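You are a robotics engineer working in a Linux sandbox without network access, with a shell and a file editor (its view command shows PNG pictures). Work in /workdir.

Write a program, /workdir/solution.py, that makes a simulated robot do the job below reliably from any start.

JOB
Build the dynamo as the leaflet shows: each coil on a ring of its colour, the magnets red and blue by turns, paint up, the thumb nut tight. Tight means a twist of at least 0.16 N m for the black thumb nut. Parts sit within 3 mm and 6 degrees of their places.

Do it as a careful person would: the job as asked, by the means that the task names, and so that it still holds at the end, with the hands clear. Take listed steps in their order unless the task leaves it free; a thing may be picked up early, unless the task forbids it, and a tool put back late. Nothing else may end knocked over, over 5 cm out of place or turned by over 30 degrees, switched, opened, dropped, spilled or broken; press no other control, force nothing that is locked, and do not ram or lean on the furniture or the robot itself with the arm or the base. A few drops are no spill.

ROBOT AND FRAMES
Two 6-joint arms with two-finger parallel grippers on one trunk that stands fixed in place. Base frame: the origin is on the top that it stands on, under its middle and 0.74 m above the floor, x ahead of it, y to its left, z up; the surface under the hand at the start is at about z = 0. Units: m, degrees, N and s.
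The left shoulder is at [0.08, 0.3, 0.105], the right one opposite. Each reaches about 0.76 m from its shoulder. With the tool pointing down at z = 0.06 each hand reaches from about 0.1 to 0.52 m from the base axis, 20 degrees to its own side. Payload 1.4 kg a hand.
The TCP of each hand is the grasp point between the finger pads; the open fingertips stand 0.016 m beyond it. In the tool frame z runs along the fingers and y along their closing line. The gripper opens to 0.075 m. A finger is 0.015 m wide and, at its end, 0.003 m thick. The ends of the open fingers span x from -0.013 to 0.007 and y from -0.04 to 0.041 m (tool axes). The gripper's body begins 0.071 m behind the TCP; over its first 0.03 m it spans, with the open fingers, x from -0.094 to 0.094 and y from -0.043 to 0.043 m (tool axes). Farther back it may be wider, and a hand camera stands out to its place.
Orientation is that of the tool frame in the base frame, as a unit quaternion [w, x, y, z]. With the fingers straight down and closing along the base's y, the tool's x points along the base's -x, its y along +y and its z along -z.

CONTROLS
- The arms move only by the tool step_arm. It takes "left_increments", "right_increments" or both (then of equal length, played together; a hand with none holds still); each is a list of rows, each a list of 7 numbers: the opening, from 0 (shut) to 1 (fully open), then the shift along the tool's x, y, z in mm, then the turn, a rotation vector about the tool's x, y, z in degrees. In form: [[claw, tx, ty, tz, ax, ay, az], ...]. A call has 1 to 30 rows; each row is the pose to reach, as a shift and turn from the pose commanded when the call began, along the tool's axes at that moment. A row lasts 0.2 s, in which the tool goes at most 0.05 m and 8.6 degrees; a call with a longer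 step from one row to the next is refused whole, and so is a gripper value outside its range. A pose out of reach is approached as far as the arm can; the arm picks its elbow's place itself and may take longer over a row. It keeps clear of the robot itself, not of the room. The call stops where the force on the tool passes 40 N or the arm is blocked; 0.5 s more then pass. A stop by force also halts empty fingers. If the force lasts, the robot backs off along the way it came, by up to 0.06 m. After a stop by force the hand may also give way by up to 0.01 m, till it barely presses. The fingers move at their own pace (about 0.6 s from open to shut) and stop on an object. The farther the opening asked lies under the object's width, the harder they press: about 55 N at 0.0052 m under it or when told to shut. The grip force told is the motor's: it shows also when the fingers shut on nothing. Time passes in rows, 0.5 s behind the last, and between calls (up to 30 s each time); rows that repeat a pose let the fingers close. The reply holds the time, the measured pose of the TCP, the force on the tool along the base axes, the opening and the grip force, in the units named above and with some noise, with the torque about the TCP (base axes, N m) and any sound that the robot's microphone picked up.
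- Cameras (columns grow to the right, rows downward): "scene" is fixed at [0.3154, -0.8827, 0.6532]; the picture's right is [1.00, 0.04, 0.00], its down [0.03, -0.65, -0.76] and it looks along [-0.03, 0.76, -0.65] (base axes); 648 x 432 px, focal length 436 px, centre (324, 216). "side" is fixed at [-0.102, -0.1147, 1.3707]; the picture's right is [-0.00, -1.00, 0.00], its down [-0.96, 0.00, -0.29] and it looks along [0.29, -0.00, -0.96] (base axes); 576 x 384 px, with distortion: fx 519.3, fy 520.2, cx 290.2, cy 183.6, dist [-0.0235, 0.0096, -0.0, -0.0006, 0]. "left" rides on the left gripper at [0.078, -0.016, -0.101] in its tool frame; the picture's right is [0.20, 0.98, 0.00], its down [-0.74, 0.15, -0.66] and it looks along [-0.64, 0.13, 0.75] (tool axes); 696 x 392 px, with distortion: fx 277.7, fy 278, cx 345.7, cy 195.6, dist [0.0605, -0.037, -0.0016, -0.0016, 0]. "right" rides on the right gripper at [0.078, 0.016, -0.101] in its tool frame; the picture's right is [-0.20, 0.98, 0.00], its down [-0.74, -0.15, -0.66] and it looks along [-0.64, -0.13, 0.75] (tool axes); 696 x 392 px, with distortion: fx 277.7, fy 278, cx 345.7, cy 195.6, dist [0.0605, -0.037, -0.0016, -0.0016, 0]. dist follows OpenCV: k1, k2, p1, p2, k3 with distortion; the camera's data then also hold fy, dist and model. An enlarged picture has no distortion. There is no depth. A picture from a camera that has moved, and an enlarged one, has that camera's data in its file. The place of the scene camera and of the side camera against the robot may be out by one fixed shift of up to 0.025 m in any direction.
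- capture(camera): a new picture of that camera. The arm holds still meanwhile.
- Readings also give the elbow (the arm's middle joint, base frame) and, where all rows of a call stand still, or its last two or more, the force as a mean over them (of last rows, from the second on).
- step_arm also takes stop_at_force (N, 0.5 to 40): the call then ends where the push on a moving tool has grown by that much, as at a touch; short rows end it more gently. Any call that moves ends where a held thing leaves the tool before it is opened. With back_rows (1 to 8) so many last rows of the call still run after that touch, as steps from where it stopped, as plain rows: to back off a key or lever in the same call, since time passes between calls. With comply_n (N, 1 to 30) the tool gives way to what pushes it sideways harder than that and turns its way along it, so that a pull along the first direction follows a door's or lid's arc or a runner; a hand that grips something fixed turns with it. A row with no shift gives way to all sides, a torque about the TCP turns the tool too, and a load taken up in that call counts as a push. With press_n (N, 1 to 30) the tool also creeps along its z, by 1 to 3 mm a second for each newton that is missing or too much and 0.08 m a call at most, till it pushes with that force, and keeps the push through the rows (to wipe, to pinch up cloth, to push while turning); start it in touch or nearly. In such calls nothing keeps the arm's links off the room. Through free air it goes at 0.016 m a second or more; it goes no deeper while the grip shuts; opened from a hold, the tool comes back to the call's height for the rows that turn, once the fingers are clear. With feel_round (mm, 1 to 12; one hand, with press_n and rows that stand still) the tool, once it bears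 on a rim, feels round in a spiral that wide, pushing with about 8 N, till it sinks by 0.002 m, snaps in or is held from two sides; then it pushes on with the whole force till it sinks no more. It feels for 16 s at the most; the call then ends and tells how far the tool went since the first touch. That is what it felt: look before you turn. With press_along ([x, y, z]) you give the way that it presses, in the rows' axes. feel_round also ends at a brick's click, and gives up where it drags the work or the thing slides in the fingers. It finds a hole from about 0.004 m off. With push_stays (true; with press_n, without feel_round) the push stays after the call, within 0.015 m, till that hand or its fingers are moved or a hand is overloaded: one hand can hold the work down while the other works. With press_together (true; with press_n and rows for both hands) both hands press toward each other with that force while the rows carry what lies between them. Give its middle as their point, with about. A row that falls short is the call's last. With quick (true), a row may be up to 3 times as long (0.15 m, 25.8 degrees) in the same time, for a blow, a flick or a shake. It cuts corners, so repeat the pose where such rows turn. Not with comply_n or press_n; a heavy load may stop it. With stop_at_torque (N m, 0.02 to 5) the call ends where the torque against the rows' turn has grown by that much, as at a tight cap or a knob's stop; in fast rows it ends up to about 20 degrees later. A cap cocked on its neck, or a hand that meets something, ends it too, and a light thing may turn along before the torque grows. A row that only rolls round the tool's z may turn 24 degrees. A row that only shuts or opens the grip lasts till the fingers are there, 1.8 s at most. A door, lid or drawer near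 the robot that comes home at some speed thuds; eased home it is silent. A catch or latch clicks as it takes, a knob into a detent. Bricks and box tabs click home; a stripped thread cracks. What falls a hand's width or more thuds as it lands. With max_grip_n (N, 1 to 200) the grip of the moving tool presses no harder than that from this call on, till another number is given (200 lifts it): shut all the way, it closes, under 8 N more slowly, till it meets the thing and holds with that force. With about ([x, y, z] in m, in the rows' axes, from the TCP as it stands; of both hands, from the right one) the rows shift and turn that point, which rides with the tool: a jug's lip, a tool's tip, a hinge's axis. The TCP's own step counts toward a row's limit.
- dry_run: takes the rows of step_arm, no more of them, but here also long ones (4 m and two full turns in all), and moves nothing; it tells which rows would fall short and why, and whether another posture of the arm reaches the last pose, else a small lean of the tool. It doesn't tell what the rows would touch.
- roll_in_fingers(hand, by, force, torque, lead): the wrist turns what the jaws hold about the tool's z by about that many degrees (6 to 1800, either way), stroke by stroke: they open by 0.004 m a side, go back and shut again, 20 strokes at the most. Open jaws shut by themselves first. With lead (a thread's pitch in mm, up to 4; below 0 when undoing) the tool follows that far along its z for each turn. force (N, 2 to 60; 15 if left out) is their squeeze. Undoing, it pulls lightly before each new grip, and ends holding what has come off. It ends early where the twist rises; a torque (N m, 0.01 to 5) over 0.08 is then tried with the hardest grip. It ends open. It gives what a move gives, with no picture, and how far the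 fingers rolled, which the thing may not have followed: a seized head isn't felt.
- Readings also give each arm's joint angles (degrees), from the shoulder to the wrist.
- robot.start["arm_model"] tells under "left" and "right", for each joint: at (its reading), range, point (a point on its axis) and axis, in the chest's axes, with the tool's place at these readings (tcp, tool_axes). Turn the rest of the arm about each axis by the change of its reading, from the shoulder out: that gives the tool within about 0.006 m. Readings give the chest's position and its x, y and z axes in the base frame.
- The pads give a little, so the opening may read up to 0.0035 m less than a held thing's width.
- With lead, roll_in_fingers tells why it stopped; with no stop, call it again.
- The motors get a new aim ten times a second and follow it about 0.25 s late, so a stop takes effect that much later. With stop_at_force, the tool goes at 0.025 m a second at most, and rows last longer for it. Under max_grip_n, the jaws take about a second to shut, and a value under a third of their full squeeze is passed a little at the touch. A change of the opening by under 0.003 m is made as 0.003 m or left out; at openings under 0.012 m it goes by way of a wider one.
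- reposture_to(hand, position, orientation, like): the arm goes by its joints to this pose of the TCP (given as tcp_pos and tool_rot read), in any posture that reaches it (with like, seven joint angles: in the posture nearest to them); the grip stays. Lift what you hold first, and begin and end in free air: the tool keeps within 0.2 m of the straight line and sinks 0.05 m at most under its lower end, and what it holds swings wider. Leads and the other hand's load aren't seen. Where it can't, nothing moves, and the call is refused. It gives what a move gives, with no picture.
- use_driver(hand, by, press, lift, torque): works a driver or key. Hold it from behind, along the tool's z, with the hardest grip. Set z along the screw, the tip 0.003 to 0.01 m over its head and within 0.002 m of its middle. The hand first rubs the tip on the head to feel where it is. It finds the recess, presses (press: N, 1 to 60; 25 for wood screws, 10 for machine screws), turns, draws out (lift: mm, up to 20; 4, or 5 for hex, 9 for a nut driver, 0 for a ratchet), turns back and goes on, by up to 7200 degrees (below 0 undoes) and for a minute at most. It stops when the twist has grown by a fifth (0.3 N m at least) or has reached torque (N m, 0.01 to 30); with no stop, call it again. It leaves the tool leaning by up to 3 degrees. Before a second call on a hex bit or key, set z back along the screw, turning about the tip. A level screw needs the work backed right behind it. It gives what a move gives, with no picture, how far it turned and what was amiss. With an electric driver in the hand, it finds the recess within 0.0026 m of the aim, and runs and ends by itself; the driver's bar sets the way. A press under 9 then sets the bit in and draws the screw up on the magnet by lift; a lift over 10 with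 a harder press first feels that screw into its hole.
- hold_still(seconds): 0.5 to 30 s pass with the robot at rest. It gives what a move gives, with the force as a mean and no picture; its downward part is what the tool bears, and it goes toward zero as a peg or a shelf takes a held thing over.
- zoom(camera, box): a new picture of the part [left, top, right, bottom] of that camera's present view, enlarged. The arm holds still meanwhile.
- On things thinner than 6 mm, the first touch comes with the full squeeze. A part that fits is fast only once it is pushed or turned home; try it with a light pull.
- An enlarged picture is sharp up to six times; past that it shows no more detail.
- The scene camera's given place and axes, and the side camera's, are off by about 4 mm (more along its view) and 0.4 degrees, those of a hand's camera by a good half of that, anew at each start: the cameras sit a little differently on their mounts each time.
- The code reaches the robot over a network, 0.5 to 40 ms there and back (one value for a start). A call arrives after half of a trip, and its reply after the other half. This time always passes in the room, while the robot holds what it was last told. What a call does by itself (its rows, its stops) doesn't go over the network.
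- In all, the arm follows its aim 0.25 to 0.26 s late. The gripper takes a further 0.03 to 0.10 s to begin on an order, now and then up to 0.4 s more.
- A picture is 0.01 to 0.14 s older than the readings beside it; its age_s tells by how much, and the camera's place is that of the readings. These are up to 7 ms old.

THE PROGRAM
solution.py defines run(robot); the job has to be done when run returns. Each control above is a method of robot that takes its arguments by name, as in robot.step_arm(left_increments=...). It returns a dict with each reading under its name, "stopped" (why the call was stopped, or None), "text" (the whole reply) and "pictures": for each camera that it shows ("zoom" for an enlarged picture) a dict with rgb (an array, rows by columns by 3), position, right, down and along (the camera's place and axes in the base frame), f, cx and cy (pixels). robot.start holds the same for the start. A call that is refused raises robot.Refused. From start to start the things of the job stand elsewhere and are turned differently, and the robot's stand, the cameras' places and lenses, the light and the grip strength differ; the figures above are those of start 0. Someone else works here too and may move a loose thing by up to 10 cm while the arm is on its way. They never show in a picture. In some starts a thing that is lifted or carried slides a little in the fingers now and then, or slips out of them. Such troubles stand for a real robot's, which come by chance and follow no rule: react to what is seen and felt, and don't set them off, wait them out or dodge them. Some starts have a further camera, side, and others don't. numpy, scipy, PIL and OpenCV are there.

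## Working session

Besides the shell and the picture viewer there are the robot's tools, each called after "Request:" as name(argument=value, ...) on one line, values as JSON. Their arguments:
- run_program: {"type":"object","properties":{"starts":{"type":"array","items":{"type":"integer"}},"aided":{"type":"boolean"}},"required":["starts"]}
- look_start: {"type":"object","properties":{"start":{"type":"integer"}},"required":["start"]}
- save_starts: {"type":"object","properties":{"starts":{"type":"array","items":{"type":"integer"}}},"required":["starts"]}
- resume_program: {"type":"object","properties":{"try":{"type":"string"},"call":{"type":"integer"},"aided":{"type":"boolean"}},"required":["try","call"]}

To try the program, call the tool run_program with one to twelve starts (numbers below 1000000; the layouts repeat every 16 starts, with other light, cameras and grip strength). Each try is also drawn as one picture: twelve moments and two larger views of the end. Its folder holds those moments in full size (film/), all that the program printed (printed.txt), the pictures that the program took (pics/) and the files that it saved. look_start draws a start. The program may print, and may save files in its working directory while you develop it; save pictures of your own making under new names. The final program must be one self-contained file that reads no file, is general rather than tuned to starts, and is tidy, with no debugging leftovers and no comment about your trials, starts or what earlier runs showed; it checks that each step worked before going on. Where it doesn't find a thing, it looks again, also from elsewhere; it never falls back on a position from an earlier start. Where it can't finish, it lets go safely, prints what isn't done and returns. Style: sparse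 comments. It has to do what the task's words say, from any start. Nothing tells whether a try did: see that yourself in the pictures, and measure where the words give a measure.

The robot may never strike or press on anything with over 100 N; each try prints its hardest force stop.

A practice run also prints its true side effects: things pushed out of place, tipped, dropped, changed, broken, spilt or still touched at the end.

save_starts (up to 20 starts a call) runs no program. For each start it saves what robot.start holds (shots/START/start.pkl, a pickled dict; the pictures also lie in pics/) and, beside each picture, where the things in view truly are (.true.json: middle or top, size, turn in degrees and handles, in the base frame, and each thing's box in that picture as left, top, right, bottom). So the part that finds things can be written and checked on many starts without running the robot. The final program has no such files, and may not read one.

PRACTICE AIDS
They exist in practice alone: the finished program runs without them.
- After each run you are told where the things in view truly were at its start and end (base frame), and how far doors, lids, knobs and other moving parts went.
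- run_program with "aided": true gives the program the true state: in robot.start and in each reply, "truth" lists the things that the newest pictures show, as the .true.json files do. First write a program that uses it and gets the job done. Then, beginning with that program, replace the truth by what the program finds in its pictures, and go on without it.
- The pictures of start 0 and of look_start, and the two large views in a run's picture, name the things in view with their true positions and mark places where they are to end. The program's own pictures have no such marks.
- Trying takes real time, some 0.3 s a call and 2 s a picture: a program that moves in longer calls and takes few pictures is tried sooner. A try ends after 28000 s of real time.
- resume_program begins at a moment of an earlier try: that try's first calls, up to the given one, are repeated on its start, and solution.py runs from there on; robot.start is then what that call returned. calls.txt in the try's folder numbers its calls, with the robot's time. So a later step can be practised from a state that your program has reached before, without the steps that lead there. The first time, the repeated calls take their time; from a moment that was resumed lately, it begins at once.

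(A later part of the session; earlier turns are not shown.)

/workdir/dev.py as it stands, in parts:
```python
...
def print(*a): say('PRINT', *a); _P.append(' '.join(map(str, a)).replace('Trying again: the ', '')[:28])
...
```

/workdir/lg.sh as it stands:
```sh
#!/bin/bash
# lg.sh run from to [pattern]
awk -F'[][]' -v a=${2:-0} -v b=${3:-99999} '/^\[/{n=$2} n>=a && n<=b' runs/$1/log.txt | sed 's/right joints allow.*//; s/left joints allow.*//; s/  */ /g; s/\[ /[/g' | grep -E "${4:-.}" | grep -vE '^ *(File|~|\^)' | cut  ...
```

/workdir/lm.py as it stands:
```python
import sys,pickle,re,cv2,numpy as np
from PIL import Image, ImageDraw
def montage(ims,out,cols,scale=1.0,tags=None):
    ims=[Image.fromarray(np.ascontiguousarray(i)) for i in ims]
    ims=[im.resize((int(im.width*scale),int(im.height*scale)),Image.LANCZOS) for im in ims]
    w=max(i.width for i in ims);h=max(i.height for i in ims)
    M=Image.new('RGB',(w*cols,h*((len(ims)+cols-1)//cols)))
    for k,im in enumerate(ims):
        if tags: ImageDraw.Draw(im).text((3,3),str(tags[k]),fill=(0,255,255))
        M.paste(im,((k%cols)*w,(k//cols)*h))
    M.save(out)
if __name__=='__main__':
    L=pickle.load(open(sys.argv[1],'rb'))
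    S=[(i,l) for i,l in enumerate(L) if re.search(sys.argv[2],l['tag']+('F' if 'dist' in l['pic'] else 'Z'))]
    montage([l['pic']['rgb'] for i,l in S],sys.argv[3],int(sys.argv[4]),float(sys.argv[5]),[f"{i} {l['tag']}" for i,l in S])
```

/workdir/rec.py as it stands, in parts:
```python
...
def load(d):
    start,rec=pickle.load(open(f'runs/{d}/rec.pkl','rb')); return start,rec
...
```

```bash
cd /workdir && W=200 ./lg.sh 015_start4 262 273; echo; W=200 ./lg.sh 015_start5 490 501; echo;  W=200 ./lg.sh 015_start9 400 408; echo; W=200 ./lg.sh 015_start33 150 163; echo; W=200 ./lg.sh 015_start33 195 205; echo;  W=200 ./lg.sh 015_start40 115 130
```

```text
[262] << sight rotor [312.92 84.34 36.45] tilt [-0.17 -0.19] yaw -5.3 q 0.99 n 602 moved 0.3 held [-2.33 0.23 42.56] tilt [0.06 0.15] 
[263] step l 7 [0. -1.71 1.02 0.11 0.01 -0. 0. ] -> [305.7 98.8 97.9] F [0.7 -0.6 0.4] w 28.7 t 305.1 
[264] << sight rotor [312.97 84.21 36.28] tilt [-0.14 -0.14] yaw -5.3 q 0.98 n 611 moved 0.19 held [-0.64 -0.06 43.25] tilt [0.03 0.09] 
[264] >> push_in left seat(rotor,[0. 0. 19.]) [312.92 84.26 55.28] tilt [-0.14 -0.14] yaw -5.3 False
[265] step l 7 [0. -1.31 0.82 22.17 0. -0. 0. ] {'stop_at_force': 14.0} -> [306. 99.3 87.5] F [-3.3 3.7 -1.7] w 28.2 t 307.1 stopped in row 6 (left hand): the force on the tool changed by as much as w
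[266] step l 3 [0. 0.43 -0.17 -11.48 -0. -0. -0. ] -> [308. 97.9 98.2] F [1.2 -2.2 -0.5] w 28.2 t 308.2 
[266] << push_in = False
[268] << look_in_hand left fit([315.48 82.51 81.55] tilt [-17.11 -18.23] yaw -78.3 q 1.00/0.87 n 184) local [-1.83 0.01 15.77] [23.77 0.75]
[268] << sight rotor [312.61 84.16 36.37] tilt [-0.15 -0.18] yaw -5.3 q 0.98 n 607 moved 0.29 held [3.36 -1.51 44.96] tilt [-15.21 -19.56] 
[269] step l 6 [0. -5.97 -4.67 -8.46 -0.19 24.78 -0.35] -> [307.6 96.7 102.6] F [-2.7 2.5 -1.4] w 28.2 t 310.1 left hand out of reach, approached as far as the arm can: row 4 (row 4: joint 4 at its en
[269] REFUSED step_arm row 1 steps farther than a row can; nothing moved
[269] PRINT Trying again: a move of the left arm was refused (row 1 steps farther than a row can; nothing moved).
[269] >> free_hand
[270] step l 1 [0. 0. 0. 0. 0. 0. 0.] -> [307.6 96.6 102.6] F [-2.6 3.6 -1.2] w 28.2 t 310.9 
[271] step l 2 [0. 2.98 -0.23 -13.76 -0.18 -4. 0.03] -> [306.5 97.5 115.9] F [3.6 -1.4 0.5] w 28.2 t 311.8 
[271] >> set_down left [435. 165. 0.] [436.55 169.29 20.26] tilt [146.3 -52.68] yaw -109.8
[272] step l 18 [0. -45.44 139.34 77.34 30.04 13.47 -107.34] -> [425.2 178.3 33. ] F [1.5 1.2 -0.7] w 28.2 t 316.0 
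[273] step l 6 [0. -6.48 -0.81 17.46 -0.37 0.59 -0.47] {'stop_at_force': 14.0} -> [423.6 174.8 18.1] F [-3.5 1.5 4.6] w 28.2 t 317.8 

[490] << sight rotor [293.86 87.13 35.95] tilt [-0.12 0.05] yaw -15.3 q 0.89 n 408 moved 0.78 held [1.29 2.86 45.17] tilt [1.16 0.4 ]
[491] step l 7 [0. 0.16 -2.93 2.74 0.86 -0.88 0. ] -> [299. 84.9 97.7] F [1.6 -0.7 0.4] w 31.0 t 410.2 
[492] << sight rotor [294.4 87.72 35.87] tilt [-0.07 0.01] yaw -15.1 q 0.91 n 413 moved 0.26 held [-2.12 -0.7 42.8 ] tilt [0.41 -0.04]
[493] step l 7 [0. -1.33 1.36 0.47 -0.01 0. 0. ] -> [300.5 84.7 98.2] F [0.9 -0.3 1.3] w 31.0 t 412.3 
[494] << sight rotor [294.3 87.92 35.7 ] tilt [-0.1 0.06] yaw -15.1 q 0.94 n 413 moved 0.19 held [-0.51 -0.71 43.62] tilt [0.32 -0.2 ]
[495] step l 7 [0. -0.09 0.74 1.13 -0. 0. 0. ] -> [301.2 84.4 98.1] F [0.1 -0.1 0.8] w 31.0 t 414.6 
[496] << sight rotor [294.32 87.87 35.87] tilt [-0.05 0.1 ] yaw -15.1 q 0.91 n 409 moved 0.12 held [0.12 -0.68 43.41] tilt [0.29 -0.25]
[496] >> push_in left seat(rotor,[0. 0. 28.]) [294.37 87.89 63.87] tilt [-0.05 0.1 ] yaw -15.1 False
[497] step l 5 [0. 0.69 0.46 10.8 -0. 0. 0. ] {'stop_at_force': 14.0} -> [301.9 84.2 89.8] F [3.1 -2.7 10. ] w 30.7 t 416.3 
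[497] << push_in = True
[498] step l 11 [0. 0.21 0.97 -0.28 -0.92 -0.16 -79.53] -> [313. 91.6 89.1] F [4.9 2.5 12.9] w 25.2 t 419.1 
[498] REFUSED step_arm row 1 steps farther than a row can; nothing moved
[498] PRINT Trying again: a move of the left arm was refused (row 1 steps farther than a row can; nothing moved).
[498] >> free_hand
[499] step l 1 [0. 0. 0. 0. 0. 0. 0.] -> [312.9 91.7 89.1] F [4. 5.9 8.9] w 25.2 t 419.9 
[500] step l 1 [0.5 0. 0. 0. 0. 0. 0. ] -> [320. 96.9 89.8] F [0.7 -0.1 1.3] w 37.1 t 422.2 left hand out of reach, approached as far as the arm can: row 1 (row 1: the arm can't take that pose from th
[501] step l 2 [0.5 -1.75 -0.44 -14.89 -0. 0. 0. ] -> [303.6 87. 100. ] F [-0.2 -0.2 -1.9] w 37.1 t 423.1 

[400] step r 16 [0. 382.18 271.4 -101.49 -6.05 3.77 -80.19] -> [246.7 -98. 103.1] F [1.7 1.4 1.2] w 30.3 t 403.4 
[401] << look_in_hand right fit([240.4 -115.5 84.62] tilt [-0.71 0.95] yaw 79.9 q 0.94/0.94 n 203) local [0.53 -0.11 17.94] [0.01 1.26]
[402] << sight rotor [240.87 -114.06 37.11] tilt [0.46 -0.42] yaw -2.7 q 0.94 n 457 moved 1.03 held [-0.5 -1.52 46.81] tilt [-1.33 1.44]
[403] step r 7 [0. -0.81 0.56 4. 0.15 -1.95 -0.1 ] -> [246.8 -96.1 98.5] F [0.7 0.2 -0.2] w 30.3 t 405.8 
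[404] << sight rotor [240.61 -113.91 36.41] tilt [0.45 -0.35] yaw -2.8 q 0.94 n 452 moved 0.49 held [0.05 0.23 41.96] tilt [0.16 -0.02]
[404] >> push_in right seat(rotor,[0. 0. 28.]) [240.44 -114.13 64.41] tilt [0.45 -0.35] yaw -2.8 False
[405] step r 4 [0. 0.79 -0.6 9.31 0. -0. -0. ] {'stop_at_force': 14.0} -> [246.5 -96.8 92.3] F [3.3 2.3 10.7] w 30.3 t 407.5 
[405] << push_in = True
[406] step r 11 [0. 1.23 2.71 -0.45 -0.31 1.27 -79.83] -> [240.9 -89.6 92.4] F [-3.4 5.2 10.7] w 29.6 t 410.3 
[406] REFUSED step_arm row 1 steps farther than a row can; nothing moved
[406] PRINT Trying again: a move of the right arm was refused (row 1 steps farther than a row can; nothing moved).
[406] >> free_hand
[407] step r 1 [0. 0. 0. 0. 0. 0. 0.] -> [240.7 -89.7 92.4] F [-1.8 3.6 9.1] w 29.6 t 411.0 
[408] step r 2 [0. -1.18 -0.76 -14.95 -0. -0. -0. ] -> [242.9 -93.4 103.7] F [1.1 0.2 -2.4] w 28.9 t 412.8 
[408] >> set_down right [270. 30. 0.] [270. 30. 20.5] tilt [151.83 -96.66] yaw -122.5

[150] step r 7 [0. 1.31 0.47 -0.11 0.01 0.01 0. ] -> [275.2 -253.3 58.3] F [1.5 -0.7 -0.1] w 34.4 t 162.2 
[151] << sight stator [303.47 -210.83 -0.01] tilt [-0.29 0.09] yaw 0.2 q 1.00 n 201 moved 0.35 held [-27.19 -47.11 37.07] tilt [0.46 -0.45] 
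[151] >> push_in right seat(stator,[-27. -47. 12.]) [276.68 -257.64 12.27] tilt [-0.29 0.09] yaw 0.2 False
[152] step r 8 [0. -0.7 -0.79 27.94 0. 0. 0. ] {'stop_at_force': 14.0} -> [274.5 -253.2 33.8] F [-1.9 -2.5 2. ] w 34.4 t 164.9 stopped in row 8 (right hand): the force on the tool changed by as much a
[152] << push_in = True
[153] step r 1 [0.61 0. 0. 0. 0. 0. 0. ] -> [274.6 -252.1 33.8] F [-0.7 0. 1.1] w 46.2 t 165.8 
[154] step r 4 [0.61 0.93 1.22 -31.85 -0. -0. -0. ] -> [274.6 -252.1 63.6] F [-0.1 0.2 -2.1] w 46.2 t 167.2 
[155] << sight stator [303.41 -211.34 0.3 ] tilt [-0.11 0.12] yaw 0.2 q 1.00 n 199 moved 0.14
[156] << see_in_seat right white seat(stator,[-27. -47. 12.]) = [-0.68 -0.11 0.5 ] tilt [-0.04 -0.01] yaw -0.0 fit([275.92 -258.29 12.94] tilt [-0.15 0.11] yaw 0.2 q 0.99/0.96 n 137)
[156] << mount = white@[276.6 -258.2 12. ]
[156] >> mount yellow seat(stator,[27. -47. 12.])
[156] << plan yellow@[311.5 139.4 0. ] seat(stator,[27. -47. 12.]) = (right, 0, [330.59 -257.99 32. ] tilt [180. 0.] yaw -171.1)
[156] >> pick right yellow@[311.5 139.4 0. ] 0 0.00
[157] step r 17 [0.65 96.91 151.94 17.88 -0.27 1.21 -112.69] -> [354.1 -88.2 55.2] F [0.9 0.1 0.4] w 49.3 t 171.7 
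[158] step r 17 [0.65 -159.39 170.75 23.68 -1.52 -0.24 -116.71] -> [306.1 140.8 44.3] F [1.3 1.3 0.7] w 49.3 t 175.6 
[159] << close_look right yellow@[308.1 148.1 1.1] fit([308.49 147.65 3.16] tilt [1.11 1. ] yaw 0.0 q 1.00/0.98 n 144)
[159] !! pick Trouble there is no way to take the yellow
[159] PRINT Trying again: there is no way to take the yellow.
[159] >> free_hand
[160] step r 1 [0.65 0. 0. 0. 0. 0. 0. ] -> [306.4 141.4 45. ] F [-2.1 -5.1 -2.1] w 49.3 t 176.6 
[161] step r 1 [0.82 0. 0. 0. 0. 0. 0. ] -> [305.9 140.8 42.4] F [3.2 5.6 1.7] w 61.4 t 177.5 
[162] step r 5 [0.82 -2.24 -2.22 -58.86 5.57 2.18 -0.29] -> [305.7 141.2 101.8] F [2.2 3.9 1.1] w 61.4 t 179.1 
[162] << plan yellow@[308.1 148.1 1.1] seat(stator,[27. -47. 12.]) = (right, 16, [327.93 -259.46 33.31] tilt [-79.19 143.61] yaw -151.1)
[162] >> pick right yellow@[308.1 148.1 1.1] 16 20.22
[163] step r 13 [0.65 -0.49 1.78 50.19 4.11 -10.25 79.52] -> [307.5 147. 56. ] F [-3.6 -5.7 -0.7] w 48.4 t 182.4 

[195] step r 16 [0. 0.63 -2.53 69.13 0. -0. -0. ] {'stop_at_force': 14.0} -> [300.7 -207.8 37.2] F [2.1 1. 10.5] w 16.7 t 218.4 
[195] << push_in = True
[196] step r 1 [0.37 0. 0. 0. 0. 0. 0. ] -> [300.7 -207.7 34.2] F [0.5 -0.9 1.3] w 27.6 t 219.3 
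[197] step r 4 [0.37 -0.23 1.14 -31.81 -0. -0. 0. ] -> [302.9 -207.3 63.3] F [0.3 0.7 -1.5] w 27.6 t 220.7 
[198] << sight stator [303.97 -211.15 0.18] tilt [0.07 0.03] yaw 0.2 q 0.99 n 264 moved 0.66
[199] << see_in_seat right sleeve seat(stator,[0. 0. 12.]) = [-0.07 0.18 0.66] tilt [-0.06 0.04] yaw 0.0 fit([303.9 -210.98 12.85] tilt [0.01 0.06] yaw 0.2 q 0.95/0.95 n 150)
[199] << mount = sleeve@[304.2 -210.6 12. ]
[199] >> mount bearing seat(stator,[0. 0. 36.])
[199] << plan bearing@[478.1 19.7 0. ] seat(stator,[0. 0. 36.])
[199] >> hand_over bearing@[478.1 19.7 0. ]
[199] >> pick left bearing@[478.1 19.7 0. ] 0 0.00
[200] step r 8 [0.37 61.18 -120.53 -90.35 -0.63 -1.61 32.11] -> [288.4 -346.9 148.3] F [0.5 0.2 -1.6] w 27.6 t 223.4 
[201] step l 13 [0.57 -175.7 -282.66 110.94 -0.85 -0.52 -75.77] -> [479.9 34.9 38.4] F [1.9 -1.4 1.6] w 42.5 t 226.6 
[202] << close_look left bearing@[478.5 11.5 -0.5] fit([480.04 12.4 -2.11] tilt [0.45 0.45] yaw 0.0 q 1.00/0.98 n 190)
[202] !! pick Trouble there is no way to take the bearing
[202] PRINT Trying again: there is no way to take the bearing.
[202] >> free_hand
[203] step l 1 [0.57 0. 0. 0. 0. 0. 0. ] -> [479.7 35. 37.7] F [0.7 0. -0.2] w 42.5 t 227.5 
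[204] step l 1 [0.73 0. 0. 0. 0. 0. 0. ] -> [479.9 34.7 37.2] F [1.4 -1. 0.6] w 54.6 t 228.4 
[205] step l 6 [0.73 0.33 1.6 -60.88 5.59 2.19 0.07] -> [480.6 34.3 96.6] F [6. -2.9 1.5] w 54.6 t 230.2 
[205] << plan bearing@[478.5 11.5 -0.5] seat(stator,[0. 0. 36.])
[205] >> hand_over bearing@[478.5 11.5 -0.5]
[205] >> pick left bearing@[478.5 11.5 -0.5] -12 -59.71

[118] step l 18 [0.65 139.17 -176.99 14.44 -0.53 -1.64 -82.76] -> [160.6 192.4 49.7] F [1.3 -0.9 0.8] w 49.1 t 144.5 
[119] << close_look left white@[152. 201.3 0. ] fit([152.02 201.29 0.01] tilt [0.5 0.36] yaw -0.0 q 1.00/0.99 n 151)
[120] step l 4 [0.65 8.77 0.04 25.24 -0.17 0.55 0.1 ] {'stop_at_force': 22} -> [151.5 197.9 36.1] F [0. -0.3 0.8] w 49.1 t 146.0 left hand out of reach, approached as far as the arm can: row 3 (row 3:
[121] step l 2 [0.65 -1.8 0.24 10.4 -0. -0. 0. ] -> [151.5 198. 36.1] F [0.5 -0.2 0.9] w 49.1 t 146.7 left hand out of reach, approached as far as the arm can: row 1 (row 1: the arm would meet the rob
[122] step l 2 [0.65 -1.85 0.18 10.41 -0. -0. 0. ] -> [151.4 198. 36.1] F [0. -0.3 0.9] w 49.1 t 147.4 left hand out of reach, approached as far as the arm can: row 1 (row 1: the arm would meet the ro
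[123] step l 1 [0. 0. 0. 0. 0. 0. 0.] {'max_grip_n': 30.0} -> [151.7 197.6 36.2] F [0.7 -1.1 -0.3] w 0.0 t 149.9 
[123] !! pick Trouble the fingers missed the white
[123] PRINT Trying again: the fingers missed the white.
[123] >> free_hand
[124] step l 1 [0. 0. 0. 0. 0. 0. 0.] -> [151.7 197.6 36.2] F [0.5 -0.8 1.1] w 0.0 t 150.7 
[125] step l 1 [0.16 0. 0. 0. 0. 0. 0. ] -> [151.7 197.5 36.1] F [-2.2 1.5 -0.9] w 12.1 t 151.6 
[126] step l 6 [0.16 0.62 -2.02 -66.26 0. -0. 0. ] -> [152.6 198.4 101.8] F [0. -0.5 -0.8] w 12.1 t 153.3 
```

```bash
cd /workdir && W=190 ./lg.sh 015_start48 33 100 | cut -c1-190; grep -h "CURVE air" runs/015*/log.txt
```

```text
[34] step l 17 [0.19 69.33 -68.77 2.31 0.59 0.04 -107.8 ] -> [292.1 302. 150.7] F [1.1 -0.5 0.1] w 13.4 t 60.4 
[35] step r 19 [0.19 3.89 -172.5 -2.01 -0.27 -0.69 126.48] -> [253.8 -515.2 149.1] F [-1.4 1.7 -1.2] w 13.4 t 64.8 
[37] step r 6 [0.19 130.51 -29.25 0.18 0.17 0.2 -26.52] -> [329.1 -406.3 151. ] F [2.1 -1.7 1.2] w 13.4 t 67.0 
[39] step r 6 [0.19 132.97 -30.71 2.84 0.58 -0.1 -27.31] -> [344.1 -269.3 148.6] F [-0.4 -1. 0.9] w 13.4 t 69.3 
[41] step r 6 [0.19 129.59 -26.13 0.28 0.31 -0.06 -26.9 ] -> [305.3 -143.7 152.3] F [-0.6 -1.1 -0.6] w 13.4 t 71.9 
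[42] >> examine green [144.14 35.5 18. ]
[43] step r 9 [0.19 -159.32 -126.31 -0.14 -0.19 -0.39 -46.06] -> [288.4 -347. 149.4] F [0.4 0.5 0.1] w 13.4 t 77.0 
[44] step l 11 [1. 81.84 -254.45 10.93 -0.22 -0.98 60.52] -> [201.9 51.6 136.7] F [-1.6 2.2 -0.8] w 74.9 t 79.8 
[46] step l 10 [1. -7.55 -7.15 0.65 -0.35 0.1 -58.62] -> [197.3 39.6 136.3] F [0.3 -0.7 -0.1] w 74.9 t 83.7 
[48] >> mount green seat(stator,[54. 0. 12.])
[49] << plan green@[142.9 38.5 0. ] seat(stator,[54. 0. 12.]) = (right, 0, [360.2 -112.01 32. ] tilt [180. 0.] yaw -148.0)
[49] >> pick right green@[142.9 38.5 0. ] 0 0.00
[51] step l 10 [1. -74.19 268.54 -10.19 -0.01 0.8 -2.28] -> [293.1 303.3 150.6] F [2.2 0.3 1.7] w 74.9 t 88.4 
[52] step r 16 [0.65 214.43 352.25 104.93 -0.58 0.81 -88.38] -> [141.2 37.2 46.1] F [0.6 3.4 -0.1] w 48.6 t 92.2 
[53] << close_look right green@[140.3 42.3 2.5] fit([139.94 40.43 4.41] tilt [0.76 0.4 ] yaw 0.0 q 1.00/0.98 n 151)
[54] step r 4 [0.65 -2.05 4.29 19.34 0.01 -0.29 0.01] {'stop_at_force': 22} -> [135.1 42.1 29.9] F [-0.6 -1. 1.7] w 48.6 t 94.0 
[55] step r 1 [0.65 1.16 -1.86 3.77 0. -0. -0. ] -> [135.3 40.4 25.4] F [-1. 2. 1.6] w 48.6 t 94.7 
[56] step r 1 [0.65 -0.1 -1.41 0.41 0. -0. -0. ] -> [136.6 39.6 25.1] F [-0.3 -2.2 0.3] w 48.6 t 95.5 
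[57] step r 1 [0. 0. 0. 0. 0. 0. 0.] {'max_grip_n': 30.0} -> [137.9 39.7 24.6] F [0.1 -1.2 -0.5] w 34.6 t 96.8 
[58] << look_in_hand right fit([141.07 42.23 3.11] tilt [0.52 0.44] yaw -0.1 q 0.99/0.99 n 165) local [-0.32 0.11 19.15] [0.12 -0.55]
[59] step r 10 [0. 102.97 -243.9 -42.4 0.86 -0.01 44.21] -> [297.9 -30.6 56.1] F [-2. -2. -1.4] w 9.9 t 99.2 stopped in row 7 (right hand): the held thing left the tool; the commanded pose i
[59] PRINT Trying again: the green slipped out of the fingers.
[59] >> free_hand
[60] step r 1 [0. 0. 0. 0. 0. 0. 0.] -> [298.3 -30.3 56.3] F [-0.2 -0.8 -0.4] w 0.0 t 100.0 
[61] step r 1 [0.16 0. 0. 0. 0. 0. 0. ] -> [298.3 -30.3 56.3] F [0.7 -0.5 -0.3] w 12.2 t 100.9 
[62] step r 5 [0.16 -0.51 0.35 -46.06 0. -0. 0. ] -> [298.4 -31.3 100.4] F [0.2 -0.2 -1.4] w 12.2 t 102.5 
[63] step r 5 [1. 73.29 -50.78 -36.77 -0.34 0.07 10.61] -> [290.3 -117.9 138.3] F [2.9 2.3 0.6] w 74.9 t 104.0 
[64] << sight stator [307.89 -109.85 -0.27] tilt [0.11 0.07] yaw -0.8 q 1.00 n 482 moved 1.15
[65] << see_in_seat right green seat(stator,[54. 0. 12.]) fit([361.24 -110.32 10.53] tilt [-1.2 8.14] yaw -0.9 q 0.33/0.23 n 113)
[65] >> examine green [302.37 -29.8 43.73]
[66] step r 4 [1. -46.91 60.04 2.71 -0.47 0.57 -10.36] -> [289. -41.9 136. ] F [-3.4 -3.2 -1.4] w 74.9 t 105.9 
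[67] << plan green@[233.1 34.6 0. ] seat(stator,[54. 0. 12.]) = (right, 0, [362.1 -110.54 32. ] tilt [180. 0.] yaw -147.9)
[67] >> pick right green@[233.1 34.6 0. ] 0 0.00
[68] step r 6 [0.65 -17.65 92.38 90.01 0.17 0.52 -25.09] -> [224.5 30.2 46.6] F [0.4 0.2 1.1] w 50.6 t 110.3 
[69] << close_look right green@[231.2 37.6 0.5] fit([231.08 37.38 0.93] tilt [0.43 0.22] yaw 0.0 q 1.00/0.99 n 149)
[70] step r 4 [0.65 -6.18 -1.48 21.48 0.24 -0.28 0.15] {'stop_at_force': 22} -> [229.7 36.6 28.1] F [-0.2 0.1 1.3] w 50.6 t 112.1 
[71] step r 1 [0.65 1.03 1.63 3.76 -0. 0. 0. ] -> [227.7 36.4 23.3] F [-0.7 0.3 1.6] w 50.6 t 112.8 
[72] step r 1 [0. 0. 0. 0. 0. 0. 0.] {'max_grip_n': 30.0} -> [228.2 36.1 22.9] F [1.1 2.1 2.9] w 34.9 t 114.4 
[73] << look_in_hand right fit([231.85 37.15 0.77] tilt [0.35 0.31] yaw 0.0 q 1.00/0.99 n 166) local [0.69 0.1 19.51] [0.28 -0.21]
[74] step r 9 [0. 106.3 -163.01 -43.39 0.44 -0.24 40.64] -> [300.4 -19.8 52.9] F [-0.8 0. -0.2] w 0.0 t 116.9 stopped in row 5 (right hand): the held thing left the tool; the commanded pose 
[74] PRINT Trying again: the green slipped out of the fingers.
[74] >> free_hand
[75] step r 1 [0. 0. 0. 0. 0. 0. 0.] -> [300.3 -19.8 53. ] F [-0.1 0.6 -0.4] w 0.0 t 117.7 
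[76] step r 1 [0.16 0. 0. 0. 0. 0. 0. ] -> [300.4 -19.8 53. ] F [-0.1 0.6 -0.3] w 12.2 t 118.4 
[77] step r 5 [0.16 -0.27 0.65 -49.39 -0. -0. -0. ] -> [300.9 -18.4 101.8] F [-0.5 -0.4 -0.5] w 12.2 t 120.0 
[78] step r 6 [1. 88.16 -58.54 -34.8 0. -0.18 -25.74] -> [300.8 -124.7 135.6] F [2.9 2.3 1. ] w 74.9 t 121.9 
[79] << sight stator [308.79 -109.5 -0.2 ] tilt [0.06 0.06] yaw -0.9 q 1.00 n 459 moved 0.79
[80] << see_in_seat right green seat(stator,[54. 0. 12.]) fit([353.8 -119.64 19.47] tilt [-8.84 8.65] yaw -3.3 q 0.58/0.33 n 117)
[80] >> examine green [304.24 -19.54 40.06]
[81] step r 7 [1. -84.15 26.89 0.15 -0.22 0.23 31.27] -> [285. -39.6 138.2] F [-2.1 -2.9 -1.1] w 74.9 t 124.5 
[83] << plan green@[249.3 26.1 0. ] seat(stator,[54. 0. 12.]) = (right, 0, [362.57 -110.09 32. ] tilt [180. 0.] yaw -147.9)
[83] >> pick right green@[249.3 26.1 0. ] 0 0.00
[84] step r 6 [0.65 -23.98 68.8 91.35 0.15 0.37 -10.6 ] -> [246.3 24.8 48.1] F [-0.2 -0.7 0.1] w 49.9 t 130.3 
[85] << close_look right green@[249.5 27.3 0.1] fit([249.46 27.25 0.16] tilt [0.41 0.24] yaw 0.0 q 1.00/0.99 n 147)
[86] step r 4 [0.65 0.19 0.22 23.5 0.14 -0.13 -0.04] {'stop_at_force': 22} -> [245.1 24.8 25.5] F [1.4 1.1 0.9] w 49.9 t 132.1 
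[87] step r 1 [0.65 -0.31 -0.35 2.14 0. -0. -0. ] -> [245.4 24.7 23.3] F [-1.1 -0.2 0.9] w 49.9 t 132.8 
[88] step r 1 [0. 0. 0. 0. 0. 0. 0.] {'max_grip_n': 30.0} -> [245.5 25. 22.6] F [-2.4 -3.9 0.4] w 34.6 t 134.2 
[89] << look_in_hand right fit([249.19 27.2 0.38] tilt [0.28 0.27] yaw 0.0 q 0.99/0.99 n 165) local [0.03 0.07 19.67] [0.45 -0.38]
[90] step r 8 [0. 65.65 -162.77 -42.43 0.27 -0.22 27.56] -> [358.4 -110.3 60.9] F [2.9 1.4 -0.5] w 34.6 t 136.6 
[91] << look_in_hand right fit([362.82 -110.07 39.38] tilt [-0.1 0.01] yaw -27.4 q 0.98/0.98 n 165) local [0.21 0.11 19.51] [0.24 -0.42]
[92] << sight stator [307.95 -109.14 -0.67] tilt [-0.04 -0.14] yaw -0.6 q 1.00 n 283 moved 1.84 held [55.96 -1.61 40.83] tilt [0.03 0.1 ] 
[93] step r 7 [0. 0.73 2.37 3.85 -0. 0.01 0. ] -> [355.7 -109.8 58.6] F [1.1 1.2 0.3] w 34.6 t 138.9 
[94] << sight stator [307.88 -109.39 -0.68] tilt [-0.03 -0.18] yaw -0.6 q 1.00 n 292 moved 0.89 held [53.62 -1.47 39.18] tilt [0.1 0.02] 
[95] step r 7 [0. -0.97 0.83 1.83 -0. 0. 0. ] -> [356.8 -108.8 57.8] F [1.2 1.2 -0.1] w 34.6 t 141.1 
[96] << sight stator [308.06 -109.49 -0.25] tilt [-0.01 -0.15] yaw -0.7 q 1.00 n 286 moved 0.5 held [54.39 -0.71 38. ] tilt [0.06 0.05] 
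[96] >> push_in right seat(stator,[54. 0. 12.]) [362.03 -110.12 11.89] tilt [-0.01 -0.15] yaw -0.7 False
[97] step r 8 [0. 0. 0.57 28.87 -0. 0. 0. ] {'stop_at_force': 14.0} -> [356.7 -108. 31.4] F [1. -0.2 4.9] w 34.6 t 143.5 
[97] << push_in = True
[98] step r 1 [0.61 0. 0. 0. 0. 0. 0. ] -> [356.8 -108.2 31.8] F [1.1 0.2 -0.1] w 46.4 t 144.8 
[99] step r 4 [0.61 -0.37 0.06 -31.86 0. -0. 0. ] -> [356.1 -108.1 59.2] F [1. -1. -2.3] w 46.4 t 146.2 
[100] << sight stator [307.84 -109.87 0.19] tilt [0.05 -0.05] yaw -0.7 q 1.00 n 294 moved 0.26
[496] CURVE air undo 1.7:0.01 3.5:-0.03 5.6:0.01 7.8:-0.01 9.8:-0.02
[496] CURVE air undo 1.6:-0.02 3.3:0.01 5.3:-0.07 7.5:-0.03 9.5:0.00
[515] CURVE air undo 0.9:-0.05 3.4:0.00 5.2:-0.05 7.5:-0.01 9.3:-0.03
[569] CURVE air undo 1.8:-0.02 3.5:0.00 5.8:-0.02 7.8:0.03 9.8:-0.01
[458] CURVE air undo 1.6:-0.01 3.4:-0.04 5.4:-0.01 7.4:-0.01 9.4:-0.04
[524] CURVE air undo 1.6:-0.01 3.9:0.00 5.9:-0.03 7.8:0.00 10.0:-0.03
[474] CURVE air undo 1.6:-0.03 3.7:-0.02 5.6:-0.01 7.9:-0.04 9.6:-0.02
[528] CURVE air undo 1.6:-0.04 3.6:0.02 5.8:-0.02 7.8:-0.05 9.8:-0.04
[539] CURVE air undo 1.9:0.02 3.8:-0.04 6.0:-0.04 8.1:-0.01 9.7:-0.01
[665] CURVE air undo 1.5:-0.02 3.7:-0.03 5.9:-0.04 7.7:0.02 9.5:-0.02
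[594] CURVE air undo 1.5:-0.02 3.5:0.00 5.6:-0.04 7.6:-0.01 9.3:-0.04
[528] CURVE air undo 2.0:0.00 3.8:-0.07 6.1:0.00 8.2:-0.02 10.0:-0.02
```

```bash
cd /workdir && cat rec.py | head -30; cat > t19.py <<'E'
import rec,sys,re,numpy as np
from V import *
np.set_printoptions(precision=1,suppress=True,linewidth=200)
for run in sys.argv[1:]:
    L=open(f'runs/{run}/log.txt').read()
    n=int(re.findall(r'\[(\d+)\] >> push_in \w+ seat\(rotor,\[ ?0\.  ?0\. 28',L)[0])
    R=[r for r in rec.load(run)[1] if not isinstance(r[2],str)]
    print(run)
    for k in range(n,n+5):
        name,kw,r=R[k]
        if name!='step_arm': continue
        h='left' if 'left_increments' in kw else 'right'; w,x,y,z=r[h+'_tool_rot']; A=Rotation.from_quat([x,y,z,w]).as_matrix()
        print('  ',k+1,h,len(kw[h+'_increments']),np.array(kw[h+'_increments'][-1][1:]),np.array(r[h+'_tcp_pos'])*1000,'tilt',np.degrees(A[:2,2]),'J',np.array(r[h+'_joint angles'])[3:],'F',np.array(r[h+'_ft_force']),'T',np.round(np.array(r[h+'_wrist_torque']),2).tolist(),'w',r[h+'_grip_width']*1000)
E
python3 t19.py 015_start{5,9,4,30,19,38,40}
```

```text
import pickle,cv2,sys,numpy as np
from lm import montage
def load(d):
    start,rec=pickle.load(open(f'runs/{d}/rec.pkl','rb')); return start,rec
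def pic(r):
    p=dict(list(r['pictures'].values())[0]); p['rgb']=cv2.imdecode(p['rgb'],1); return p
class Done(BaseException): pass
class Replay:
    replay=True
    class Refused(Exception): pass
    def __init__(s,d,upto=None): s.start,s.rec=load(d); s.i=0; s.upto=upto
    def __getattr__(s,name):
        def call(**kw):
            if s.i>=len(s.rec) or s.i==s.upto: raise Done('end')
            n,k,r=s.rec[s.i]
            if n!=name: raise Done(f'diverged at {s.i+1}: {name} vs {n}')
            s.i+=1
            if isinstance(r,str): raise s.Refused(r)
            r=dict(r); r['pictures']={c:{**p,'rgb':cv2.imdecode(p['rgb'],1)} for c,p in r.get('pictures',{}).items()}
            return r
        return call
if __name__=='__main__':
    # rec.py out cols scale run:1,2,3 run:capture ...
    ims=[];tags=[]
    for a in sys.argv[4:]:
        d,sel=a.split(':'); st,rec=load(d)
        if sel in('capture','zoom'): idx=[i+1 for i,x in enumerate(rec) if x[0]==sel]
        else:
            idx=[]
            for t in sel.split(','):
015_start5
   497 left 5 [ 0.7  0.5 10.8 -0.   0.   0. ] [301.9  84.2  89.8] tilt [ 1.9 -1.3] J [89.6 68.8 90.3  0.3] F [ 3.1 -2.7 10. ] T [0.09, 0.06, 0.04] w 30.700000000000003
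   498 left 11 [  0.2   1.   -0.3  -0.9  -0.2 -79.5] [313.   91.6  89.1] tilt [4.7 1.2] J [98.5 65.9 93.5 70.8] F [ 4.9  2.5 12.9] T [0.17, 0.17, -0.12] w 25.2
   499 left 1 [0 0 0 0 0 0] [312.9  91.7  89.1] tilt [4.7 1.2] J [98.5 65.9 93.5 70.8] F [4.  5.9 8.9] T [0.02, 0.09, -0.16] w 25.2
   500 left 1 [0 0 0 0 0 0] [320.   96.9  89.8] tilt [6.7 2.5] J [98.3 65.4 95.8 70.4] F [ 0.7 -0.1  1.3] T [0.03, -0.03, 0.02] w 37.1
   501 left 2 [ -1.7  -0.4 -14.9  -0.    0.    0. ] [303.6  87.  100. ] tilt [6.4 2.4] J [97.9 67.9 95.8 73.2] F [-0.2 -0.2 -1.9] T [0.01, -0.07, -0.03] w 37.1
015_start9
   405 right 4 [ 0.8 -0.6  9.3  0.  -0.  -0. ] [246.5 -96.8  92.3] tilt [1.5 5.8] J [105.   63.8  87.1  -0.5] F [ 3.3  2.3 10.7] T [-0.09, 0.17, 0.03] w 30.3
   406 right 11 [  1.2   2.7  -0.5  -0.3   1.3 -79.8] [240.9 -89.6  92.4] tilt [0.5 6.2] J [111.7  63.1  86.9 -68.1] F [-3.4  5.2 10.7] T [-0.11, -0.01, -0.28] w 29.6
   407 right 1 [0 0 0 0 0 0] [240.7 -89.7  92.4] tilt [0.4 6.1] J [111.7  63.2  86.8 -68.4] F [-1.8  3.6  9.1] T [-0.13, 0.05, -0.23] w 29.6
   408 right 2 [ -1.2  -0.8 -14.9  -0.   -0.   -0. ] [242.9 -93.4 103.7] tilt [0.9 5. ] J [109.3  66.4  88.  -69.4] F [ 1.1  0.2 -2.4] T [0.06, 0.03, -0.02] w 28.9
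   409 right 12 [ -96.3 -101.8   81.2   -1.    -0.4   67.3] [272.6  47.4  36.3] tilt [0.2 4.7] J [72.8 64.7 87.7 -1.3] F [-1.  -2.4  0.3] T [-0.02, -0.02, 0.04] w 28.9
015_start4
   428 left 5 [-0.2  0.6 10.9  0.  -0.   0. ] [308.   97.8  92.3] tilt [-1.7  1.5] J [85.1 74.5 90.1 -2.4] F [-1.8  0.6  0.3] T [0.03, 0.03, 0.02] w 30.900000000000002
   429 left 11 [  1.8  -3.4   1.5   0.3   0.7 -80. ] [305.6  96.6  90.3] tilt [-2.   1.3] J [94.6 72.  90.  68.3] F [ 3.4 -1.6  1.9] T [0.15, 0.08, -0.25] w 30.3
   430 left 22 [ -3.2  -2.   -0.2  -0.5   0.5 158. ] [309.2  94.2  90.2] tilt [-2.8  1.7] J [ 93.3  73.   89.  -72.7] F [ 3.4 -3.3  0.7] T [0.02, 0.0, 0.1] w 30.3
   431 left 1 [0 0 0 0 0 0] [308.8  94.7  90.3] tilt [-2.7  1.6] J [ 93.8  72.8  89.2 -73.2] F [ 2.6 -2.3  0.8] T [-0.02, 0.03, 0.01] w 42.2
   432 left 4 [ -0.   -1.5 -31.9   0.   -0.    0. ] [308.1  95.8 121.9] tilt [-2.7  1.6] J [ 87.4  79.9  89.2 -73.4] F [-1.3  1.1 -0.9] T [-0.05, -0.02, 0.03] w 42.2
015_start30
   400 right 5 [ 1.2 -0.2 10.9  0.   0.  -0. ] [299.6  -2.9  92.6] tilt [2.5 2.2] J [70.6 74.2 90.6 -0.7] F [4.3 4.  9.3] T [-0.17, 0.06, 0.05] w 30.200000000000003
   401 right 11 [ -0.5   0.9  -1.6  -0.5   1.1 -79.6] [298.1  -1.6  93.6] tilt [2.4 2. ] J [ 81.8  70.7  90.9 -70.2] F [3.2 3.3 3.7] T [0.01, 0.09, -0.49] w 31.0
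   402 right 21 [  2.7   0.    1.    1.    1.5 156.4] [301.5  -3.9  90.8] tilt [ 2.2 -0. ] J [79.5 72.6 91.5 69.4] F [2.9 1.3 2.5] T [0.26, -0.05, 0.05] w 30.599999999999998
   403 right 1 [0 0 0 0 0 0] [302.1  -4.   90.5] tilt [ 2.3 -0. ] J [79.5 72.5 91.6 69.4] F [0.1 0.  0.8] T [-0.01, 0.01, 0.01] w 41.8
   404 right 4 [ -1.1   0.3 -32.    0.   -0.    0. ] [299.8  -5.4 121.9] tilt [ 1.7 -0.1] J [72.6 80.  91.2 70. ] F [-0.8 -0.6 -1.6] T [0.0, 0.01, -0.01] w 41.8
015_start19
   400 right 5 [-0.6  0.4 10.3  0.  -0.   0. ] [ 302.2 -111.9   90.5] tilt [-1.9 -1.4] J [89.4 73.1 90.   2.8] F [3.9 2.1 8.4] T [0.04, 0.17, -0.01] w 30.4
   401 right 11 [  2.   -2.8   0.9   0.9  -0.6 -79.9] [ 300.3 -110.4   88.5] tilt [-1.1 -0.1] J [ 99.7  69.3  89.2 -67.2] F [-1.4  1.2  4.6] T [0.05, 0.03, -0.2] w 30.099999999999998
   402 right 21 [  2.5  -3.4  -1.    0.8   0.7 158. ] [ 309.7 -116.8   87.8] tilt [-0.2 -2.1] J [99.3 69.7 91.7 72.5] F [4.6 0.5 0.7] T [-0.02, -0.02, 0.05] w 29.9
   403 right 1 [0 0 0 0 0 0] [ 307.1 -117.2   88.3] tilt [-0.9 -2. ] J [99.4 70.2 91.3 72.6] F [2.6 1.5 1.1] T [-0.02, -0.07, 0.07] w 42.0
   404 right 4 [ -0.4  -1.1 -32.   -0.   -0.    0. ] [ 305.6 -118.6  117.7] tilt [-1.3 -2.2] J [93.5 77.1 91.3 72.7] F [ 0.3 -0.6 -2.1] T [0.02, -0.04, -0.01] w 42.0
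015_start38
   473 right 5 [ 0.3 -0.9 10.5  0.  -0.  -0. ] [299.7  -8.4  93.9] tilt [-1.2  3. ] J [69.2 76.5 87.2 -0.6] F [2.5 3.2 9.6] T [-0.16, -0.03, 0.0] w 30.900000000000002
   474 right 11 [  0.6   0.    1.3   0.1   1.7 -79.9] [299.5  -7.2  91.3] tilt [-0.6  2.1] J [ 80.8  72.5  88.4 -71. ] F [1.2 4.  6.2] T [-0.05, 0.04, -0.36] w 30.4
   475 right 21 [  0.8   0.4  -3.7   0.3   0.5 157.2] [300.9  -7.6  92.3] tilt [-0.8  1.1] J [79.3 73.9 88.6 70.5] F [4.6 2.4 3.5] T [0.05, 0.14, 0.09] w 30.3
   476 right 1 [0 0 0 0 0 0] [301.4  -7.7  92.1] tilt [-0.8  1.1] J [79.3 73.9 88.7 70.5] F [-0.4 -0.4  0. ] T [0.0, 0.01, -0.01] w 42.3
   477 right 4 [  0.7   0.3 -32.   -0.   -0.   -0. ] [299.1  -8.9 124.8] tilt [-1.1  1.1] J [72.2 81.5 88.4 70.7] F [-1.9 -2.2 -2. ] T [0.01, 0.0, 0.0] w 42.3
015_start40
   378 right 5 [ 0.9  0.3 10.5 -0.   0.   0. ] [295.6  -0.4  93.5] tilt [0.5 4.3] J [71.2 73.7 87.6 -1.7] F [1.7 0.5 7.7] T [0.04, 0.01, 0.01] w 30.4
   379 right 11 [ -0.2   1.8   0.   -0.1   1.1 -79.9] [292.1   2.5  92.1] tilt [0.2 4.5] J [ 83.2  69.4  87.8 -71.7] F [0.3 4.4 6.4] T [-0.1, 0.09, -0.44] w 31.2
   380 right 21 [  4.7  -0.4  -3.7   2.2   0.6 157.1] [300.9  -3.4  92.5] tilt [2.4 1.7] J [81.2 71.  90.4 68.9] F [5.9 1.4 1.2] T [0.09, 0.09, 0.08] w 30.8
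   381 right 1 [0 0 0 0 0 0] [298.6  -3.4  92.7] tilt [1.8 1.7] J [81.1 71.3 90.  69.1] F [ 0.2 -0.1  0.7] T [-0.03, -0.06, 0.05] w 42.1
   382 right 4 [ -0.4   1.  -32.    0.    0.   -0. ] [297.9  -4.4 124.1] tilt [1.6 1.6] J [74.1 78.5 90.  69.1] F [-2.2 -2.2 -1.8] T [0.01, -0.04, 0.04] w 42.1
```

```bash
cd /workdir && W=170 ./lg.sh 015_start38 42 150 '>>|<<|!!|stopped' | grep -v "sight\|look_in" ; python3 rec.py v/a.png 3 0.6 015_start38:70-80,126-134,146-150
```

```text
[43] << see_in_seat right green seat(stator,[54. 0. 12.]) fit([351.28 -12.89 21.37] tilt [8.24 -1.95] yaw -0.5 q 0.16/0.20 n 117)
[43] >> examine green [360.59 -2.73 51.27]
[69] >> examine green [343.13 77.71 18. ]
[78] << plan green@[340.6 82.9 0. ] seat(stator,[54. 0. 12.]) = (left, 0, [360.49 -10.96 32. ] tilt [180. 0.] yaw 134.0)
[78] >> pick left green@[340.6 82.9 0. ] 0 0.00
[80] !! close_look Trouble the green is not where it was fit([339.94 85.23 5.36] tilt [-0.92 0.68] yaw -0.0 q 0.25/0.27 n 154)
[80] >> free_hand
[87] << see_in_seat right green seat(stator,[54. 0. 12.]) fit([351.2 -23.5 22.1] tilt [-9.98 6.65] yaw -0.8 q 0.59/0.30 n 128)
[87] >> examine green [340.64 82.95 9. ]
[97] << plan green@[340.3 82.7 0. ] seat(stator,[54. 0. 12.]) = (left, 0, [360.61 -10.87 32. ] tilt [180. 0.] yaw 134.0)
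[97] >> pick left green@[340.3 82.7 0. ] 0 0.00
[99] !! close_look Trouble the green is not where it was fit([339.59 84.75 4.82] tilt [-0.52 0.23] yaw -0.0 q 0.24/0.27 n 153)
[99] >> free_hand
[106] << see_in_seat right green seat(stator,[54. 0. 12.]) fit([352.34 -13.54 18.74] tilt [-5.02 -0.66] yaw -0.3 q 0.19/0.26 n 109)
[106] >> examine green [340.3 82.74 9. ]
[116] << plan green@[341.2 83.2 0. ] seat(stator,[54. 0. 12.]) = (left, 0, [360.75 -10.68 32. ] tilt [180. 0.] yaw 134.1)
[116] >> pick left green@[341.2 83.2 0. ] 0 0.00
[118] !! close_look Trouble the green is not where it was fit([339.88 85.44 5.6 ] tilt [-0.8 0.16] yaw 0.0 q 0.23/0.25 n 154)
[118] >> free_hand
[125] << see_in_seat right green seat(stator,[54. 0. 12.]) fit([352.69 -15.67 20.13] tilt [-0.41 -2.91] yaw -0.3 q 0.14/0.21 n 111)
[125] >> examine green [341.16 83.24 9. ]
[135] << examine = green@[337.9 87.3 24.4]
[135] >> turn_over green@[337.9 87.3 24.4]
[141] >> set_down left [180. 75. 0.] [177.32 72.9 21.38] tilt [-99.85 127.57] yaw 38.1
[145] >> examine green [185.36 77.7 13.92]
[150] << plan green@[188.4 80.5 0. ] seat(stator,[54. 0. 12.]) = (right, 0, [360.68 -10.8 32. ] tilt [180. 0.] yaw -136.1)
[150] >> pick right green@[188.4 80.5 0. ] 0 0.00
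```

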